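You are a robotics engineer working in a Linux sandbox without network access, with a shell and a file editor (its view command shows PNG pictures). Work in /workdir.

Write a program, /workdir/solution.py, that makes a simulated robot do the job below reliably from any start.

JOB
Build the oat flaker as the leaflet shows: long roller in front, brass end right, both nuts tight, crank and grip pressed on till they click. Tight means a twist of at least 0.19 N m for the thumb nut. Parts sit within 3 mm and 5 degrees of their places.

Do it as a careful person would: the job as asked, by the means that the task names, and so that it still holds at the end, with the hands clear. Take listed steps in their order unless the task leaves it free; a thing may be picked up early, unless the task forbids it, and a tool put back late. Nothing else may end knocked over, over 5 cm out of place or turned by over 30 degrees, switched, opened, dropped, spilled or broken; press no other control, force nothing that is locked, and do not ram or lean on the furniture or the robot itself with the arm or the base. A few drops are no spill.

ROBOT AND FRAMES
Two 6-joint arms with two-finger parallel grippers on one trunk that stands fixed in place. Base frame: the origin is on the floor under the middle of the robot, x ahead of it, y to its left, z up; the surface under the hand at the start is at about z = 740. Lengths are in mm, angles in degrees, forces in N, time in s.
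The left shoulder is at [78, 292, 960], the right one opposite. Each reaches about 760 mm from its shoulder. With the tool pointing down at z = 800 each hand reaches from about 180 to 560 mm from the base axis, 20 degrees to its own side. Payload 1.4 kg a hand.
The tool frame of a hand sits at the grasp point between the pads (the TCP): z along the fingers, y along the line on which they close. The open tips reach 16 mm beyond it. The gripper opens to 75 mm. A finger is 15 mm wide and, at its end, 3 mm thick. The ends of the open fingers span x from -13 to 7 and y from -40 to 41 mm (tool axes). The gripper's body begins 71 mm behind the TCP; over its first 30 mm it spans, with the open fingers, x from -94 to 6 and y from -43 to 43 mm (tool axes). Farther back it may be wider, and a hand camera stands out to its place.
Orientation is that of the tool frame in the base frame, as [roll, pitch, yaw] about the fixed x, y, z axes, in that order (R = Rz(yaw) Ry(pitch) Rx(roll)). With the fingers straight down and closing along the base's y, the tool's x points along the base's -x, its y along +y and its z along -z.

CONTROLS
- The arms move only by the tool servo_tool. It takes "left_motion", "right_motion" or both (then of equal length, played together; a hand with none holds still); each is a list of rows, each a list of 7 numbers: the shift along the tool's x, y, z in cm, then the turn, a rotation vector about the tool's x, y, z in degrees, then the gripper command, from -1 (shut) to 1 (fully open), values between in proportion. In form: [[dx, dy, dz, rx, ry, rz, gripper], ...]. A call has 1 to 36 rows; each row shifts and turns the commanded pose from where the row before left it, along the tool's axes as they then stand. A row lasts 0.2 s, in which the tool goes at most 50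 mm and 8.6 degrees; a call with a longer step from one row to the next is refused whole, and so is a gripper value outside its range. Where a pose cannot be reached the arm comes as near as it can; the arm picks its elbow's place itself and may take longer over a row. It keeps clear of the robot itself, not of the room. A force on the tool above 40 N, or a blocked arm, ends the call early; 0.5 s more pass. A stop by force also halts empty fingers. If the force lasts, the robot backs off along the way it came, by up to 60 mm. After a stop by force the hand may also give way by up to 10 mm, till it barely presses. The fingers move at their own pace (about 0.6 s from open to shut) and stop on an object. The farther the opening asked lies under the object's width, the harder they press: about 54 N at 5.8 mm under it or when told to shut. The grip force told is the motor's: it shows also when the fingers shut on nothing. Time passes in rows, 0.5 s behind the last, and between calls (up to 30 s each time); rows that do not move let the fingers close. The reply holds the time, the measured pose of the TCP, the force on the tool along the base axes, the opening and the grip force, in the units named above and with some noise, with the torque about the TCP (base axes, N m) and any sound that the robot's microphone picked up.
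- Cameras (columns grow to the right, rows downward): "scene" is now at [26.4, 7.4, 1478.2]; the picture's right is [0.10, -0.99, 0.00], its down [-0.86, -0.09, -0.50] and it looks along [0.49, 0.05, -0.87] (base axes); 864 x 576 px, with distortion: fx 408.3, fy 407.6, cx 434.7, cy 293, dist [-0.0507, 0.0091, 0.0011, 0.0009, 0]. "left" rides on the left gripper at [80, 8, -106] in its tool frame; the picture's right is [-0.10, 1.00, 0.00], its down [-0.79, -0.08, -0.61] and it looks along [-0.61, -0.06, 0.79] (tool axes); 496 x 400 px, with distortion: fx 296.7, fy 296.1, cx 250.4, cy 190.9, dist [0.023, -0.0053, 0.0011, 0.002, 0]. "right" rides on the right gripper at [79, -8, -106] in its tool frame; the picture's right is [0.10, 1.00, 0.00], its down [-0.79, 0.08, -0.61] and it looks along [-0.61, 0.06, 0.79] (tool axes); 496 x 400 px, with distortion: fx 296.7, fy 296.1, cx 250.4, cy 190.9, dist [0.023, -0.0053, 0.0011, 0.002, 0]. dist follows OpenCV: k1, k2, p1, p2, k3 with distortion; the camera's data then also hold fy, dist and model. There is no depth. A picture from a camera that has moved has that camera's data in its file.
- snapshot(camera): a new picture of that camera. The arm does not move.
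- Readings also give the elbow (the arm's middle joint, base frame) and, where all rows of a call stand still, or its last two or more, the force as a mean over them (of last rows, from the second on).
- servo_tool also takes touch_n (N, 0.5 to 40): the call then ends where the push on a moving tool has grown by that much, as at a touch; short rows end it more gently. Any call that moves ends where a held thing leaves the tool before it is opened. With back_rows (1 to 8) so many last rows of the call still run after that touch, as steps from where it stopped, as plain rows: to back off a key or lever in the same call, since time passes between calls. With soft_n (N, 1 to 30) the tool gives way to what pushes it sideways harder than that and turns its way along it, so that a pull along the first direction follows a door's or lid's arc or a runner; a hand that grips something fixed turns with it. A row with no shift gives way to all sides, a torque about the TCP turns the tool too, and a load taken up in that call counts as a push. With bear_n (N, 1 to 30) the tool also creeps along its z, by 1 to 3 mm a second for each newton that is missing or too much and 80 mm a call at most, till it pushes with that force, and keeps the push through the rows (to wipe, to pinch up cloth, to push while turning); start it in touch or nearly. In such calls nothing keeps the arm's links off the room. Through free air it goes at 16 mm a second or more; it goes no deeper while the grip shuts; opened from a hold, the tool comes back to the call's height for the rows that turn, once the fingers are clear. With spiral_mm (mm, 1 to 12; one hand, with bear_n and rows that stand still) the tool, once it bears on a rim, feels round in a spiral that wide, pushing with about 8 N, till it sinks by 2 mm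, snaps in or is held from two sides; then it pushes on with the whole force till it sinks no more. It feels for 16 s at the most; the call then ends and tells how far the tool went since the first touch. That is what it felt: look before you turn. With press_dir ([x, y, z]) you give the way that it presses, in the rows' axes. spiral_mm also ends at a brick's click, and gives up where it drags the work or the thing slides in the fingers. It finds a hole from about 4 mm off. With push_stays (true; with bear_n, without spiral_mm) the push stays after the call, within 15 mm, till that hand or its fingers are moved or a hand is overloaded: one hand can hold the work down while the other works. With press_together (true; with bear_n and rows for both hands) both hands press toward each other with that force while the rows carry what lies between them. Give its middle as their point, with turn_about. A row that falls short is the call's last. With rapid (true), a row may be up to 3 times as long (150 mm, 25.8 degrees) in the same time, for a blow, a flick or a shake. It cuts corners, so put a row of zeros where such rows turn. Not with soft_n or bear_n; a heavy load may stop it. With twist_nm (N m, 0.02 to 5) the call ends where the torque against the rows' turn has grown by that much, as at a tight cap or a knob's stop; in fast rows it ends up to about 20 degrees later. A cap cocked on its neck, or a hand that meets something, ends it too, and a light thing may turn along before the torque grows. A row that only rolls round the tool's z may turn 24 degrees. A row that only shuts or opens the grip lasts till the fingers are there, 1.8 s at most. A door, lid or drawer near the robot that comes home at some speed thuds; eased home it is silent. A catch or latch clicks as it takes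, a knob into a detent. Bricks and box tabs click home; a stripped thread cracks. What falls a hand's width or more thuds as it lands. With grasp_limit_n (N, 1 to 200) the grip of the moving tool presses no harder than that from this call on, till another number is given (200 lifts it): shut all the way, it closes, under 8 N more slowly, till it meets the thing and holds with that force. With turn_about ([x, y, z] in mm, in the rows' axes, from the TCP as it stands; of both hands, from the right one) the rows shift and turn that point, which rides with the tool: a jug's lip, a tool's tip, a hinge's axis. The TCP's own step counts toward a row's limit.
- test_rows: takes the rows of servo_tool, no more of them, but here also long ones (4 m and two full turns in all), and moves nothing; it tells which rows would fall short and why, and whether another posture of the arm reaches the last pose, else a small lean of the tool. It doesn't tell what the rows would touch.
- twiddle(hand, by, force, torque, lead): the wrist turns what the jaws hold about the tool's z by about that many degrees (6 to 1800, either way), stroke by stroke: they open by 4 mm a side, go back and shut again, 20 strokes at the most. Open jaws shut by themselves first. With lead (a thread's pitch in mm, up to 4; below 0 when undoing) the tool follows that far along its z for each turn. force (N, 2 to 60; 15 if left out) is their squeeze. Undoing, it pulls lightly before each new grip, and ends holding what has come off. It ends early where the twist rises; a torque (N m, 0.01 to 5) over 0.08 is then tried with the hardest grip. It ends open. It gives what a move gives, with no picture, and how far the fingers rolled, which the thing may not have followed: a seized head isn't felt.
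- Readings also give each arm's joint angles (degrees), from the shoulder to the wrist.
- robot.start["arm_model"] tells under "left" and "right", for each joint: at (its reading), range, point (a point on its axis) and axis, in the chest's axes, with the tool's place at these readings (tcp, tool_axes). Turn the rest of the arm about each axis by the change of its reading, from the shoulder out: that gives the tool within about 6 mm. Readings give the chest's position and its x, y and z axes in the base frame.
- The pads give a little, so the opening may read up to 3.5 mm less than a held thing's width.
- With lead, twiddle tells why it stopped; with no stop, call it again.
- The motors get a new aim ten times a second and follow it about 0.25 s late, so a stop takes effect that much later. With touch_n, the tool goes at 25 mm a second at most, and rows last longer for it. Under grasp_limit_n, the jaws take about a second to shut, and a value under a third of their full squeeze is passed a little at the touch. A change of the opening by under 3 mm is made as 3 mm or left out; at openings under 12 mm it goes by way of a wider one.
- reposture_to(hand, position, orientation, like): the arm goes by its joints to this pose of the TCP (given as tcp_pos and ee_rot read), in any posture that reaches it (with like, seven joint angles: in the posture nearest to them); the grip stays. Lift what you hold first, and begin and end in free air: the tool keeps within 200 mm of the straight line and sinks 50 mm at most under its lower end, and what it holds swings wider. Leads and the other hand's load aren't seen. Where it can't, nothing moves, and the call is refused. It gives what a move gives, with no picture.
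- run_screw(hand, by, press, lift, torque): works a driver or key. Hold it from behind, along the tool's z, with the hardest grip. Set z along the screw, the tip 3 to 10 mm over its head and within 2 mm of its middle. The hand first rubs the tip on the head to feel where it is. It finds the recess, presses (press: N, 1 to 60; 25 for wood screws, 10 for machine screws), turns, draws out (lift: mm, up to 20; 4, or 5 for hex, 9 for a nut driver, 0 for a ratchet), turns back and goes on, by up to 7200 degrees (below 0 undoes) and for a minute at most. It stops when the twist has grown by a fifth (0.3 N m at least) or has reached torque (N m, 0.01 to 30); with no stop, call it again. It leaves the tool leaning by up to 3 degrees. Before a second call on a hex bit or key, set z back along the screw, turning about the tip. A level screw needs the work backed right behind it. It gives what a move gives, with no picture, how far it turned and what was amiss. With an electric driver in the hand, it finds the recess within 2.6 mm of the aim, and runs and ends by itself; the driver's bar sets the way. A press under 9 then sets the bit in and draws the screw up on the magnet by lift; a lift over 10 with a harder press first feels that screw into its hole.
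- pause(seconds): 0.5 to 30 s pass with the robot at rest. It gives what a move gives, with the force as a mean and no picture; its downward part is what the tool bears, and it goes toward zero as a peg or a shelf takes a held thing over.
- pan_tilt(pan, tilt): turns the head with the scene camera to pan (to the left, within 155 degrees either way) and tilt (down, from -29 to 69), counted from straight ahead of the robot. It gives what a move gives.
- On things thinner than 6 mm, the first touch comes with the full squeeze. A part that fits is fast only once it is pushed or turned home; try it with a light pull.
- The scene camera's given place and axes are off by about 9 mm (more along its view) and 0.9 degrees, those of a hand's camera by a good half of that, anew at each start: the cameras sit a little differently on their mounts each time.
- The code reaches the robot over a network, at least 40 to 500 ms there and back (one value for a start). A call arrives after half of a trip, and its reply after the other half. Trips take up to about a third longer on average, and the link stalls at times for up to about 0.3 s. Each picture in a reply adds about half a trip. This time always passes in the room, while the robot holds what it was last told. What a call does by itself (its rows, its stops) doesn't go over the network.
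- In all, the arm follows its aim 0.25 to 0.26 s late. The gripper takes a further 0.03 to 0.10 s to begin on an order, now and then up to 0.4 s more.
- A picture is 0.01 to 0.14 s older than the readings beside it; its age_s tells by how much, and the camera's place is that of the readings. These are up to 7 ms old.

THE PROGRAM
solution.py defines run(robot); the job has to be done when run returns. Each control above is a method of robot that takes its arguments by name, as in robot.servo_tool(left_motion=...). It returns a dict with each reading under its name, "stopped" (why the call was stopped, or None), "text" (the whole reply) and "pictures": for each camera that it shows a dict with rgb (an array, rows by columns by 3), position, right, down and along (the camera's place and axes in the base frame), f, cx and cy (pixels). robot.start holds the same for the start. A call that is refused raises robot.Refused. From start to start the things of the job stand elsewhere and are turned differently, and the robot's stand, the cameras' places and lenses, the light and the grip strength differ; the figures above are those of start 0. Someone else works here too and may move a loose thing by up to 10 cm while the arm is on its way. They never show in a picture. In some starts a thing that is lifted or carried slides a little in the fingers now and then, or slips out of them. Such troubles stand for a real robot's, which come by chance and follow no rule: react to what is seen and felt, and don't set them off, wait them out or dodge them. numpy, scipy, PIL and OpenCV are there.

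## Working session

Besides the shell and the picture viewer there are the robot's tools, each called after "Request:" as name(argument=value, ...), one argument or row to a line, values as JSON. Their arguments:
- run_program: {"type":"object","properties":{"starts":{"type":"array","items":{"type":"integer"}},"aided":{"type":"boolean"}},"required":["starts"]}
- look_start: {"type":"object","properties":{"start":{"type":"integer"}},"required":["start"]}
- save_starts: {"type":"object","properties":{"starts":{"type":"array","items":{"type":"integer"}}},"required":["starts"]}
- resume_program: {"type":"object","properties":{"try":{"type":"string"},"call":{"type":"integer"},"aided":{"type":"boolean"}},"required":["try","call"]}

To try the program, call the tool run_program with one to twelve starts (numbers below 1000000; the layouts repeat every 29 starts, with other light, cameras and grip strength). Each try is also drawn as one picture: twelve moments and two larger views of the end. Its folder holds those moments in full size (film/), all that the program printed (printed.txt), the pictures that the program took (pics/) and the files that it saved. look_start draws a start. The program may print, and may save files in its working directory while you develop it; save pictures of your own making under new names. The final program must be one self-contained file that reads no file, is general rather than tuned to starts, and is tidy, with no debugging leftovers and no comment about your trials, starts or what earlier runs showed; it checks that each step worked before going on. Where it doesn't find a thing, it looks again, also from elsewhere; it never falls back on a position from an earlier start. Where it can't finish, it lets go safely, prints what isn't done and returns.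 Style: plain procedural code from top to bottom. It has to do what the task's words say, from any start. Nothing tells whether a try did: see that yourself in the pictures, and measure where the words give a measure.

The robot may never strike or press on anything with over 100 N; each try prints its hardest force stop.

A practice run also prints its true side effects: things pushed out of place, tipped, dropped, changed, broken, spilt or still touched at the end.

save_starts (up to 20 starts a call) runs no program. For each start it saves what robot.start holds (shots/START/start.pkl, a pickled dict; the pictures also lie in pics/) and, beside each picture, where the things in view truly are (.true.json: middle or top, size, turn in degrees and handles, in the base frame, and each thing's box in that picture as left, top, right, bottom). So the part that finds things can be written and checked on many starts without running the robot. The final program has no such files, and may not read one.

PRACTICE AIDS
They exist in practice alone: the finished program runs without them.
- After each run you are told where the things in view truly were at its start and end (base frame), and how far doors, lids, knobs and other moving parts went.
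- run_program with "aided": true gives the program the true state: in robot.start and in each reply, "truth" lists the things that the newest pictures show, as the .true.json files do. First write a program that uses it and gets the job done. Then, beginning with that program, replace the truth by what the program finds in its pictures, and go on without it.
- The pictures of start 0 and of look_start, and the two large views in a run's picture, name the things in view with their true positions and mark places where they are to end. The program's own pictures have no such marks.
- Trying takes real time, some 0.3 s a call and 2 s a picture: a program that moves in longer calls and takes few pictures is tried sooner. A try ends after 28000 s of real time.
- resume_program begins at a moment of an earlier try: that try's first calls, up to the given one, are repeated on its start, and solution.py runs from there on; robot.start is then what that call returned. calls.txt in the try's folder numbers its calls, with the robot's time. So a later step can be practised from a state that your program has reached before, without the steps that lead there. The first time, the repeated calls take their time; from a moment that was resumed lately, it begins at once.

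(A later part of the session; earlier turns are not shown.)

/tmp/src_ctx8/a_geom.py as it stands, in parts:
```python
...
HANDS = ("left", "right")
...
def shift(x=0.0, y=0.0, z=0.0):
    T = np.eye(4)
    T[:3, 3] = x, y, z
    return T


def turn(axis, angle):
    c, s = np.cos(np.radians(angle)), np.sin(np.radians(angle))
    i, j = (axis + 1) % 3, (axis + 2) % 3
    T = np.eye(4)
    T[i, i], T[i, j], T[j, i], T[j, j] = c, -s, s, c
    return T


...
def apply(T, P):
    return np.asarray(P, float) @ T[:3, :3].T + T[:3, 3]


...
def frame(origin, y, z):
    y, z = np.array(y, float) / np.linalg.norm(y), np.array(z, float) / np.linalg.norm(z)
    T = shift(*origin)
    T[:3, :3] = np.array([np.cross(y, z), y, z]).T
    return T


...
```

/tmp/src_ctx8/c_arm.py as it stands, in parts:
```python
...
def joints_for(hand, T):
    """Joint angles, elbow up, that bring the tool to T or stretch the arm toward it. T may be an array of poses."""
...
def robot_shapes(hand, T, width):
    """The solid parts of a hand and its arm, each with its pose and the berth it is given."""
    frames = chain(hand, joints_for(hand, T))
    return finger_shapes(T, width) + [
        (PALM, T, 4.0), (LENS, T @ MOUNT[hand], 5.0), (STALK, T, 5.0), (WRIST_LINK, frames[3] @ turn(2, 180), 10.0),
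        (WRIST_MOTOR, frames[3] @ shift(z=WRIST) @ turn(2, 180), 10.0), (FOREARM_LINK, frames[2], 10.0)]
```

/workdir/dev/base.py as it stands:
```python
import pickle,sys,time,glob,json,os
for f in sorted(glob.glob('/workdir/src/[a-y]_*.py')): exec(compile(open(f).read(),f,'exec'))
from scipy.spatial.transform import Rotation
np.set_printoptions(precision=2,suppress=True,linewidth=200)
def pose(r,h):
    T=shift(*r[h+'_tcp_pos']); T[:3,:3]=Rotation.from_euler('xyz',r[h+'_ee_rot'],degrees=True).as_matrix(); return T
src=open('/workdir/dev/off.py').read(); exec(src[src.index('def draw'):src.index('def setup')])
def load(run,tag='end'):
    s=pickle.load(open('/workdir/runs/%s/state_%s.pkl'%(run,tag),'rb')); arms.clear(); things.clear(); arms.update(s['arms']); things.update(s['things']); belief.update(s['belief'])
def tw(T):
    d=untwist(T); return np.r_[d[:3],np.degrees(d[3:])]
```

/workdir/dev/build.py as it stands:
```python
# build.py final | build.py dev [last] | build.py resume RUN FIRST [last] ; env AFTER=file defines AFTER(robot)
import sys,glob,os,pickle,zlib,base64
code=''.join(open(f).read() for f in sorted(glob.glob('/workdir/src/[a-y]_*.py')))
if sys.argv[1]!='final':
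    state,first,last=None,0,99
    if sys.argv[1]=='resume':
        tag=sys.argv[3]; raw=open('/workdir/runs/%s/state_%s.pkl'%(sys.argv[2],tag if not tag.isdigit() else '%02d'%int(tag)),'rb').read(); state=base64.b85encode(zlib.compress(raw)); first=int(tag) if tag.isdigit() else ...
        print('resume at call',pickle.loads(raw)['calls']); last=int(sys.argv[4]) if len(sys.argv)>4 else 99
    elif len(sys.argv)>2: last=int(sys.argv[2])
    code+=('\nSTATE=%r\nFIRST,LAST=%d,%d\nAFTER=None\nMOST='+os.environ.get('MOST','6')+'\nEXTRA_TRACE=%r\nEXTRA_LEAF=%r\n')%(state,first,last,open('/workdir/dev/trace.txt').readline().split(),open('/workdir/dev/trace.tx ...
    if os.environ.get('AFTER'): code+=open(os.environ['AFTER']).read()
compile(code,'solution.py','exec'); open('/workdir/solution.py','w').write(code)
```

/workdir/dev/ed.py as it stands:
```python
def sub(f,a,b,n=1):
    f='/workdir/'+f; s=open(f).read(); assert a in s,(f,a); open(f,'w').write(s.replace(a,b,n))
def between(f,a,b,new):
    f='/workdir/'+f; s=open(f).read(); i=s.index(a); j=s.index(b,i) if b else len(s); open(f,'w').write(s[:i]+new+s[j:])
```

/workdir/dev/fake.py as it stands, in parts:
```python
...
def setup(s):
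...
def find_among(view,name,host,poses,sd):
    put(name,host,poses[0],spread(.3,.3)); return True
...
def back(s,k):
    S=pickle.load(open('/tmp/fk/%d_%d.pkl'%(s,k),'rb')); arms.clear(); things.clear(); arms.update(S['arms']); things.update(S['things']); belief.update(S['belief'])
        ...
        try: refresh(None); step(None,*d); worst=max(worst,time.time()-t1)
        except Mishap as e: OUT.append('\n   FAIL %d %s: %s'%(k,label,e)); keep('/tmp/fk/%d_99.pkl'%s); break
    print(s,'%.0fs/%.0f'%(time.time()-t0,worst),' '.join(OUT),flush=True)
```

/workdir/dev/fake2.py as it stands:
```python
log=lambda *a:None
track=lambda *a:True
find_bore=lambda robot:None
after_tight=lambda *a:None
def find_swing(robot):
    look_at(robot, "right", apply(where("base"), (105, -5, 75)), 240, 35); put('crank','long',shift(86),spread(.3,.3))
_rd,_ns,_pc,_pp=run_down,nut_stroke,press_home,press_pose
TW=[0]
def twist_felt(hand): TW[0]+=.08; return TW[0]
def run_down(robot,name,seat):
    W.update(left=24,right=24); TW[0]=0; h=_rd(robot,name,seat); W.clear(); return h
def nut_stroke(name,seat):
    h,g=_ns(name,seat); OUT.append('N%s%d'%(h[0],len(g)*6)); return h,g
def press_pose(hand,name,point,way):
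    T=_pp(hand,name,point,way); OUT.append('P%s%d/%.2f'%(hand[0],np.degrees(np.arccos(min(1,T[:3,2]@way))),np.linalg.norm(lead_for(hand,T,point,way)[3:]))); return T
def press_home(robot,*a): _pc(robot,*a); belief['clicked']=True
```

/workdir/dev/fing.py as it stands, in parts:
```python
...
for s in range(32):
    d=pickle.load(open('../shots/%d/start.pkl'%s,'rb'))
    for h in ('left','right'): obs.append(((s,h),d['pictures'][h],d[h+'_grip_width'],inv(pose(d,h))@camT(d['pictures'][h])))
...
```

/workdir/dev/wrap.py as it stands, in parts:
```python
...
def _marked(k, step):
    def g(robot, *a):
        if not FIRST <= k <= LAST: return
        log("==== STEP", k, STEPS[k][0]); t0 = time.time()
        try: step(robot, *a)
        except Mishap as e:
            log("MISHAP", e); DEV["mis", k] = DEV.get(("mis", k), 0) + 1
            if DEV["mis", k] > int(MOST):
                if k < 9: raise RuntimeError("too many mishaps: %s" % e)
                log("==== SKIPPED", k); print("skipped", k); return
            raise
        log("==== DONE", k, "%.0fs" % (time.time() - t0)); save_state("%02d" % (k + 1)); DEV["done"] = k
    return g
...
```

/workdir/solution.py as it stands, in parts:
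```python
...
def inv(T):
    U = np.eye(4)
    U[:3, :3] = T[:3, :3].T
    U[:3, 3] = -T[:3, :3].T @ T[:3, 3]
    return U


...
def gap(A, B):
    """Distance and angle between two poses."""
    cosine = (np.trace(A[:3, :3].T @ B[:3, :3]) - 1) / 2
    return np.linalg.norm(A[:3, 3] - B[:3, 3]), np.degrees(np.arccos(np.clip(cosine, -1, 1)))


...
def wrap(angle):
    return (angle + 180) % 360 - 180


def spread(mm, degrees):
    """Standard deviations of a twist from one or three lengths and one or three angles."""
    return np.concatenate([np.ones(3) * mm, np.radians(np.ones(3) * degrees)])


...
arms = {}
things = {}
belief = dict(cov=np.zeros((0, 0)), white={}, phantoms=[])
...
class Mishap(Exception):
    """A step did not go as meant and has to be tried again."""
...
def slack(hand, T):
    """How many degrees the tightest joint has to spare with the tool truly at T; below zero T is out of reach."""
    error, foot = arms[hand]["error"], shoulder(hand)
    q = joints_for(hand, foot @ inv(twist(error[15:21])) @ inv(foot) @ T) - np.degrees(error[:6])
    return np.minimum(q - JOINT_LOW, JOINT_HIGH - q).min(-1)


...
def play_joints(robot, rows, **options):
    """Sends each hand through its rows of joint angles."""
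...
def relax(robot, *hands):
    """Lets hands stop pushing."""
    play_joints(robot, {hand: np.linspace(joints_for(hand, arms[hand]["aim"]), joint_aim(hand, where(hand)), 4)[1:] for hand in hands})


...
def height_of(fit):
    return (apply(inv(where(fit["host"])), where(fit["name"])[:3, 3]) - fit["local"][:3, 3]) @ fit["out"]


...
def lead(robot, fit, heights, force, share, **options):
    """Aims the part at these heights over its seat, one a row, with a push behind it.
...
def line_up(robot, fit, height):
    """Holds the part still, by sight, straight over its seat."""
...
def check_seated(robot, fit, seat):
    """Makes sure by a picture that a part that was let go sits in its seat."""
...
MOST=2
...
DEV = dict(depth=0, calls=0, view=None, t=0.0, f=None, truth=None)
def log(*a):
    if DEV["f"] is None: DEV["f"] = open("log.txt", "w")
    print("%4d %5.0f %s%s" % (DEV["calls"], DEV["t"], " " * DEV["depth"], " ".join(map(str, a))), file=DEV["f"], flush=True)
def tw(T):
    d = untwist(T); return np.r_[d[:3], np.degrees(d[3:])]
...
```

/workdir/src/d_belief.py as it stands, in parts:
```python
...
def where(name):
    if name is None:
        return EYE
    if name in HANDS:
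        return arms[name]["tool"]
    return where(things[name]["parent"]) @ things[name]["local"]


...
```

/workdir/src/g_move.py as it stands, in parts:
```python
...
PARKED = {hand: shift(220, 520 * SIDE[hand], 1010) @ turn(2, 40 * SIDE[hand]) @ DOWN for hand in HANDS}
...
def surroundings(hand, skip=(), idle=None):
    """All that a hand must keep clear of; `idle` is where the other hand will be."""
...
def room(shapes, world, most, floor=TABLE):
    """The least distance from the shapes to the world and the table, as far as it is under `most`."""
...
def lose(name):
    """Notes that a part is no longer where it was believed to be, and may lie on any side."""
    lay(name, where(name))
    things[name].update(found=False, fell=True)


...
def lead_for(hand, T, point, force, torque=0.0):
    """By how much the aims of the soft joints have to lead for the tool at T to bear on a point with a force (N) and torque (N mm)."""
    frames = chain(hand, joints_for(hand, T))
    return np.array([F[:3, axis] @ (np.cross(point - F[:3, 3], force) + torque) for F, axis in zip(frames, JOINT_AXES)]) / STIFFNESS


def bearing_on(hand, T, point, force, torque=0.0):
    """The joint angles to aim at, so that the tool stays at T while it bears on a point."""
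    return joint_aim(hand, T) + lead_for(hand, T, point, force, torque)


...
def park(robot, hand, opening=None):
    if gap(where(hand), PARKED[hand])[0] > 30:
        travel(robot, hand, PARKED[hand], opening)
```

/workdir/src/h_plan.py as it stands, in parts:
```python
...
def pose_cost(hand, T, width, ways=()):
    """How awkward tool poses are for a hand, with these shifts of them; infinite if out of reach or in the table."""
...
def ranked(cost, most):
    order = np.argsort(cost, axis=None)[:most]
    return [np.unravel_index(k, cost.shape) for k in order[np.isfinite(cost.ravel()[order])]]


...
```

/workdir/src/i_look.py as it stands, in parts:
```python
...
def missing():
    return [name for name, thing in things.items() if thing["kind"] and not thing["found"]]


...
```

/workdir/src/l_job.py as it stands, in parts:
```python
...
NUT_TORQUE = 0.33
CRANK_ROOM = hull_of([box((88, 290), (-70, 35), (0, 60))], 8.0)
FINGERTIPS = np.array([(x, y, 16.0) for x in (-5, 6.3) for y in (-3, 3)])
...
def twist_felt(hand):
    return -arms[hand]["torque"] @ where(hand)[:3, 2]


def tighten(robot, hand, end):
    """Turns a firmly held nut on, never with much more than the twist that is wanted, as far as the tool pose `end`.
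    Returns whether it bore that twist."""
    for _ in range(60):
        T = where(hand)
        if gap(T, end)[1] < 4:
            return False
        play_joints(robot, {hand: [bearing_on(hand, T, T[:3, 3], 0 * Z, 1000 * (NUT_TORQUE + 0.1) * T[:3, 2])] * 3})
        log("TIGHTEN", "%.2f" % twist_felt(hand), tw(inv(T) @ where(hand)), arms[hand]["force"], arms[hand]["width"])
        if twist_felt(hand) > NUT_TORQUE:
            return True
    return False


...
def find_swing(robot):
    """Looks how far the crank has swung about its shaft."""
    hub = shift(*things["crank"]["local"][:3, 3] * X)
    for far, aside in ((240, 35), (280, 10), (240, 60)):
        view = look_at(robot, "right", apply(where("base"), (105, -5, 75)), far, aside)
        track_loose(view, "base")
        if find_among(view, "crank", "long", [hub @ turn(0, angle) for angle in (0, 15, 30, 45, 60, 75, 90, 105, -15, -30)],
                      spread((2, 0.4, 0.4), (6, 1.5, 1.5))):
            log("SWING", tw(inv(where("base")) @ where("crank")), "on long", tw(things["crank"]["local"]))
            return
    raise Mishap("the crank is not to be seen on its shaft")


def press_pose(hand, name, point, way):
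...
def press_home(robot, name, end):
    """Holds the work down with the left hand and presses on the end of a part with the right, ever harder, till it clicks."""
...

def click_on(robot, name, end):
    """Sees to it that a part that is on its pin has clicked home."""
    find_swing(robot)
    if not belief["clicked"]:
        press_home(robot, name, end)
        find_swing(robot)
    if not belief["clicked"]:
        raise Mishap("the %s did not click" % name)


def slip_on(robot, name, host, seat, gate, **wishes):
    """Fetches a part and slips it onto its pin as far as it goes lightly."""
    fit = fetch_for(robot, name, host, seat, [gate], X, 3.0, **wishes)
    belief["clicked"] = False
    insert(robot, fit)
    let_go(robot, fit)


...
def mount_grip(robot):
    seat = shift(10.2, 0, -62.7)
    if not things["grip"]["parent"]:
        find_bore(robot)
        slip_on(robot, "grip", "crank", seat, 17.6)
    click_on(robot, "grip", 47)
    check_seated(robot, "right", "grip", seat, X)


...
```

```bash
cd /workdir; export OMP_NUM_THREADS=1 OPENBLAS_NUM_THREADS=1
cat > /tmp/d1.py <<'E'
__name__='x'
exec(open('/workdir/dev/fake.py').read())
setup(16); print('missing in the dry-run setup of 16:',missing())
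for s in (1,17):
  back(s,16)
  for h in HANDS: park(None,h)
  name='grip'; hand='right'; way=-where('base')[:3,0]; point=apply(where(name),47*X)
  T=_pp(hand,name,point,way); print(s,'chosen',T[:3,:3].T.round(2).tolist(),joints_for(hand,T),lead_for(hand,T,point,way))
  P=[(dip,swing,roll) for dip in range(-40, 41, 8) for swing in range(-40, 41, 8) for roll in range(0, 360, 20)]
  poses = np.array([frame(point, np.cross(Y + Z, way), way) @ turn(1, dip) @ turn(0, swing) @ turn(2, roll) for dip,swing,roll in P])
  for T in poses:
        ahead = FINGERTIPS @ (way @ T[:3, :3]); T[:3, 3] -= T[:3, :3] @ FINGERTIPS[ahead > ahead.max() - 0.5].mean(0)
  strain = np.array([np.linalg.norm(lead_for(hand, T, point, way)[3:]) for T in poses])
  pc=pose_cost(hand, poses, 0, (-30 * way, 8 * way)); w=surroundings(hand,(),PARKED['left'])
  for k, in ranked(strain+np.where(np.isfinite(pc),0,np.inf),14):
    print(P[k],'strain %.2f pc %.1f'%(strain[k],pc[k]),joints_for(hand,poses[k]).round(),[round(float(room([s],w,20))) for s in robot_shapes(hand,shift(*-12*way)@poses[k],0)])
E
python3 /tmp/d1.py
```

```text
missing in the dry-run setup of 16: ['hopper']
1 chosen [[-0.95, 0.32, 0.05], [0.17, 0.36, 0.92], [0.28, 0.88, -0.39]] [  5.23  46.31 118.99 -27.51 -58.14  49.88] [ 0.23 -0.01 -0.02 -0.06 -0.29  0.1 ]
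(16, 8, 80) strain 0.20 pc 2.3 [  5.  50. 111. -19. -70.  28.] [10, 11, 10, 18, 20, 20, 14, 20]
(16, 16, 80) strain 0.23 pc 2.2 [  5.  50. 120. -43. -64.  41.] [11, 12, 9, 14, 20, 20, 17, 20]
(16, 0, 80) strain 0.24 pc 2.4 [  5.  51. 101.  11. -73.   8.] [11, 11, 8, 19, 20, 20, -11, 20]
(16, 24, 100) strain 0.26 pc 3.0 [  5.  57. 125. -64. -57.  69.] [11, 11, 2, 20, 20, 20, 14, 20]
(24, 8, 100) strain 0.29 pc 1.3 [  5.  47. 109.  -5. -63.  38.] [11, 12, 12, 20, 20, 20, 12, 20]
(16, 24, 80) strain 0.31 pc 2.8 [  6.  53. 127. -62. -57.  50.] [11, 12, 8, 9, 20, 20, 20, 20]
(24, 16, 100) strain 0.31 pc 1.1 [  5.  46. 119. -28. -58.  50.] [11, 11, 16, 20, 20, 20, 20, 20]
(24, 0, 100) strain 0.33 pc 1.6 [  5.  51.  96.  21. -65.  23.] [10, 11, 8, 20, 20, 20, -11, 20]
(16, -8, 80) strain 0.36 pc 2.4 [  6.  58.  83.  48. -74. -17.] [11, 12, 8, 20, 20, 0, -11, 20]
(24, 8, 80) strain 0.36 pc 1.1 [  6.  44. 110.  -4. -62.  20.] [10, 11, 20, 20, 20, 20, 20, 20]
(24, 24, 100) strain 0.37 pc 1.1 [  6.  48. 127. -47. -52.  59.] [11, 11, 19, 20, 20, 20, 20, 20]
(24, 16, 80) strain 0.38 pc 1.2 [  6.  43. 120. -26. -57.  32.] [11, 11, 20, 20, 20, 20, 20, 20]
(32, 8, 120) strain 0.38 pc 1.6 [  6.  45. 109.   3. -55.  52.] [11, 11, 3, 20, 20, 20, 14, 20]
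(24, 0, 80) strain 0.40 pc 1.2 [  7.  47. 100.  18. -65.   6.] [10, 11, 20, 20, 20, 20, 0, 20]
17 chosen [[-0.98, 0.11, 0.13], [0.17, 0.63, 0.75], [-0.0, 0.77, -0.64]] [  9.03  43.85  95.7   29.86 -49.16  23.88] [ 0.23 -0.02 -0.04 -0.16 -0.55  0.18]
(16, 8, 80) strain 0.20 pc 2.3 [  5.  50. 111. -19. -70.  28.] [10, 11, -5, 18, -5, 1, -11, 20]
(16, 16, 80) strain 0.23 pc 2.2 [  5.  50. 120. -43. -64.  41.] [11, 12, -5, 14, 5, 15, -38, 20]
(16, 0, 80) strain 0.24 pc 2.4 [  5.  51. 101.  11. -73.   8.] [11, 11, -5, 19, -6, 14, -11, 20]
(16, 24, 100) strain 0.26 pc 3.0 [  5.  57. 125. -64. -57.  69.] [11, 11, -5, 20, 20, 20, -24, 20]
(24, 8, 100) strain 0.29 pc 1.3 [  5.  47. 109.  -5. -63.  38.] [11, 12, -5, 20, -2, 15, -11, 20]
(16, 24, 80) strain 0.31 pc 2.8 [  6.  53. 127. -62. -57.  50.] [11, 12, -5, 9, 20, 20, -11, 20]
(24, 16, 100) strain 0.31 pc 1.1 [  5.  46. 119. -28. -58.  50.] [11, 11, -4, 20, 9, 19, -11, 20]
(24, 0, 100) strain 0.33 pc 1.6 [  5.  51.  96.  21. -65.  23.] [9, 7, -5, 20, -4, 20, -10, 20]
(16, -8, 80) strain 0.36 pc 2.4 [  6.  58.  83.  48. -74. -17.] [11, 10, -5, 20, -4, 11, -12, 20]
(24, 8, 80) strain 0.36 pc 1.1 [  6.  44. 110.  -4. -62.  20.] [10, 11, -5, 20, 1, 20, -11, 20]
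(24, 24, 100) strain 0.37 pc 1.1 [  6.  48. 127. -47. -52.  59.] [11, 11, -5, 20, 20, 20, -11, 20]
(24, 16, 80) strain 0.38 pc 1.2 [  6.  43. 120. -26. -57.  32.] [11, 11, -5, 20, 5, 20, -10, 20]
(32, 8, 120) strain 0.38 pc 1.6 [  6.  45. 109.   3. -55.  52.] [11, 11, -5, 20, 7, 20, -10, 20]
(24, 0, 80) strain 0.40 pc 1.2 [  7.  47. 100.  18. -65.   6.] [10, 11, -10, 20, -2, 20, -11, 20]
```

```bash
cd /workdir; export OMP_NUM_THREADS=1 OPENBLAS_NUM_THREADS=1
python3 - <<'E'
import pickle
keys={}
for s in (14,15,16,17,18,19,21,24,25,26,27,28):
    r=pickle.load(open('shots/%d/start.pkl'%s,'rb')); keys[s]=[float(x) for x in r['left_tcp_pos']]
open('dev/after_21.py','w').write('''
KEYS=%r
'''%keys+'''
VARIANTS=[(3.5,1.8),(1.5,2.5),(1.5,4),(1.5,6),(0.5,2.5),(0.5,4),(3,5)]
_begin2=begin
def begin(robot):
    _begin2(robot)
    s=min(KEYS,key=lambda s:np.linalg.norm(np.subtract(KEYS[s],robot.start["left_tcp_pos"])))
    k=list(KEYS).index(s); DEV.update(k=k,rng=np.random.default_rng(s),tried=set(),nuts=0); STIR["clutch"]=(10,6,15)[k%3]; log("START",s,STIR)
def trials(robot,fit,gate,n):
    local,rng=fit["local"],DEV["rng"]
    for t in range(n):
        lead(robot,fit,np.r_[np.arange(height_of(fit)+3,gate+5,3),gate+5,gate+5])
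        if t%2==0: line_up(robot,fit,gate+4)
        e=rng.normal(size=3)*(.7,.7,.5); p=local[:3,3]
        fit["local"]=shift(*p)@shift(e[0],e[1])@turn(2,e[2])@shift(*-p)@local
        try:
            goal=gate-4; lead(robot,fit,np.r_[np.arange(height_of(fit)-1,goal,-1),goal,goal,goal])
            v=VARIANTS[rng.integers(len(VARIANTS))]; hs=[height_of(fit)-gate]
            while hs[-1]>-2 and len(hs)<4:
                lead(robot,fit,[height_of(fit)-1]*20,*v); hs.append(height_of(fit)-gate)
        finally: fit["local"]=local
        log("TRIAL",things[fit["name"]]["kind"],"%s/%s"%v,",".join("%.1f"%h for h in hs),",".join("%.1f"%x for x in e))
    lead(robot,fit,np.r_[np.arange(height_of(fit)+3,gate+5,3),gate+5,gate+5])
_slide_in=slide_in
def slide_in(robot,fit):
    _slide_in(robot,fit); kind=things[fit["name"]]["kind"]
    if kind in("cheek","bearing") and fit["name"] not in DEV["tried"] and DEV["k"]%4!=3:
        DEV["tried"].add(fit["name"]); trials(robot,fit,fit["gates"][-1],8 if kind=="cheek" else 4); _slide_in(robot,fit)
def after_tight(robot,hand):
    DEV["nuts"]+=1; T=where(hand)
    if DEV["nuts"]==2 and DEV["k"]%4==1:
        for tq in range(500,1700,100):
            U=where(hand); r=play_joints(robot,{hand:[bearing_on(hand,U,U[:3,3],0*Z,tq*U[:3,2])]*4})
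            log("RAMP",tq,"%.2f"%twist_felt(hand),tw(inv(T)@where(hand)),arms[hand]["width"])
            if "crack" in r["text"] or gap(T,where(hand))[1]>60 or slack(hand,where(hand))<3: break
        relax(robot,hand)
''')
E
MOST=4 AFTER=dev/after_21.py python3 dev/build.py dev && python3 -m pyflakes solution.py 2>/dev/null | head; python3 - <<'E'
import ast,builtins,symtable
src=open('/workdir/solution.py').read()
top=symtable.symtable(src,'s','exec'); defined={s.get_name() for s in top.get_symbols() if s.is_assigned() or s.is_imported() or s.is_namespace()}
def walk(t):
    for s in t.get_symbols():
        if s.is_global() and s.is_referenced() and s.get_name() not in defined and not hasattr(builtins,s.get_name()): print('undefined',s.get_name(),'in',t.get_name())
    for c in t.get_children(): walk(c)
walk(top)
E
rm -rf /tmp/src_021; cp -r src /tmp/src_021
```

```text
(no output)
```

```bash
cd /workdir; export OMP_NUM_THREADS=1 OPENBLAS_NUM_THREADS=1
python3 - <<'E'
exec(open('dev/ed.py').read())
sub('src/l_job.py','return -arms[hand]["torque"] @ where(hand)[:3, 2]','return arms[hand]["torque"] @ Z')
sub('src/l_job.py','1000 * (NUT_TORQUE + 0.1) * T[:3, 2])] * 3})','-1000 * (NUT_TORQUE + 0.1) * Z)] * 3})')
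sub('dev/after_21.py','tq*U[:3,2]','-tq*Z')
sub('src/l_job.py','''"on long", tw(things["crank"]["local"]))
            return
''','''"on long", tw(things["crank"]["local"]))
            return view
    if not things["crank"]["placed"]:
        lose("crank")
''')
sub('src/l_job.py','"""Looks how far the crank has swung about its shaft."""','"""Looks how far the crank has swung about its shaft. Returns the picture."""')
between('src/l_job.py','def click_on','def slip_on','''def click_on(robot, name, end):
    """Sees to it that a part that is on its pin has clicked home."""
    for _ in range(3):
        view = find_swing(robot)
        if name == "grip" and not find_among(view, name, "crank", [shift(out) @ GRIP_SEAT for out in (2, 0, 5, 10)], spread((2, 0.4, 0.4), 1.5)):
            lose(name)
            raise Mishap("the grip is not to be seen on its pin")
        if belief["clicked"]:
            return
        press_home(robot, name, end)
    raise Mishap("the %s did not click" % name)


''')
sub('src/l_job.py','''    seat = shift(10.2, 0, -62.7)
''','')
sub('src/l_job.py','slip_on(robot, "grip", "crank", seat, 17.6)','slip_on(robot, "grip", "crank", GRIP_SEAT, 17.6)')
sub('src/l_job.py','check_seated(robot, "right", "grip", seat, X)','check_seated(robot, "right", "grip", GRIP_SEAT, X)')
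sub('src/l_job.py','CRANK_ROOM =','GRIP_SEAT = shift(10.2, 0, -62.7)\nCRANK_ROOM =')
sub('dev/wrap.py','''        except Mishap as e:
            log("MISHAP", e)''','''        except Exception as e:
            if not isinstance(e, (Mishap, robot.Refused)): log(traceback.format_exc()); print(traceback.format_exc()[-300:])
            log("MISHAP", e)''')
sub('dev/wrap.py','''print("skipped", k); return
            raise''','''print("skipped", k); return
            raise Mishap(str(e))''')
sub('dev/wrap.py','''            if DEV["mis", k] > int(MOST):''','''            if DEV["mis", k] > (int(MOST) if "did not click" not in str(e) else 0):''')
sub('dev/wrap.py','''log("==== SKIPPED", k); print("skipped", k); return''','''log("==== SKIPPED", k); print("skipped", k)
                if k == 14 and things["crank"]["parent"]: things["crank"]["placed"] = True
                return''')
E
cat > dev/undef.py <<'E'
import builtins,symtable
src=open('/workdir/solution.py').read()
top=symtable.symtable(src,'s','exec'); defined={s.get_name() for s in top.get_symbols() if s.is_assigned() or s.is_imported() or s.is_namespace()}; used=set()
def walk(t):
    for s in t.get_symbols():
        if s.is_global() and s.is_referenced():
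            used.add(s.get_name())
            if s.get_name() not in defined and not hasattr(builtins,s.get_name()): print('undefined',s.get_name(),'in',t.get_name())
    for c in t.get_children(): walk(c)
walk(top); print('unused',sorted(defined-used))
E
F=12 python3 dev/fake.py 1 2; MOST=4 AFTER=dev/after_21.py python3 dev/build.py dev; python3 dev/undef.py; rm -rf /tmp/src_021; cp -r src /tmp/src_021
```

```text
1 15s/8 l14 Nl234 r29 Nl210 ~box0 ~lid0 r29 Pl11/0.04 Pr17/0.09 ~grip0 r44 Pl11/0.04 Pr28/0.31 r30 r29 r0
2 11s/4 r30 Nl222 l29 Nr228 ~box0 ~grip0 r15 Pl11/0.03 Pr15/0.02 r29 Pl11/0.03 Pr28/0.38 r60 r30 ~box0 r0
unused ['_begin', 'finger_shape', 'mount_bearing', 'os', 'screw_nut']
```

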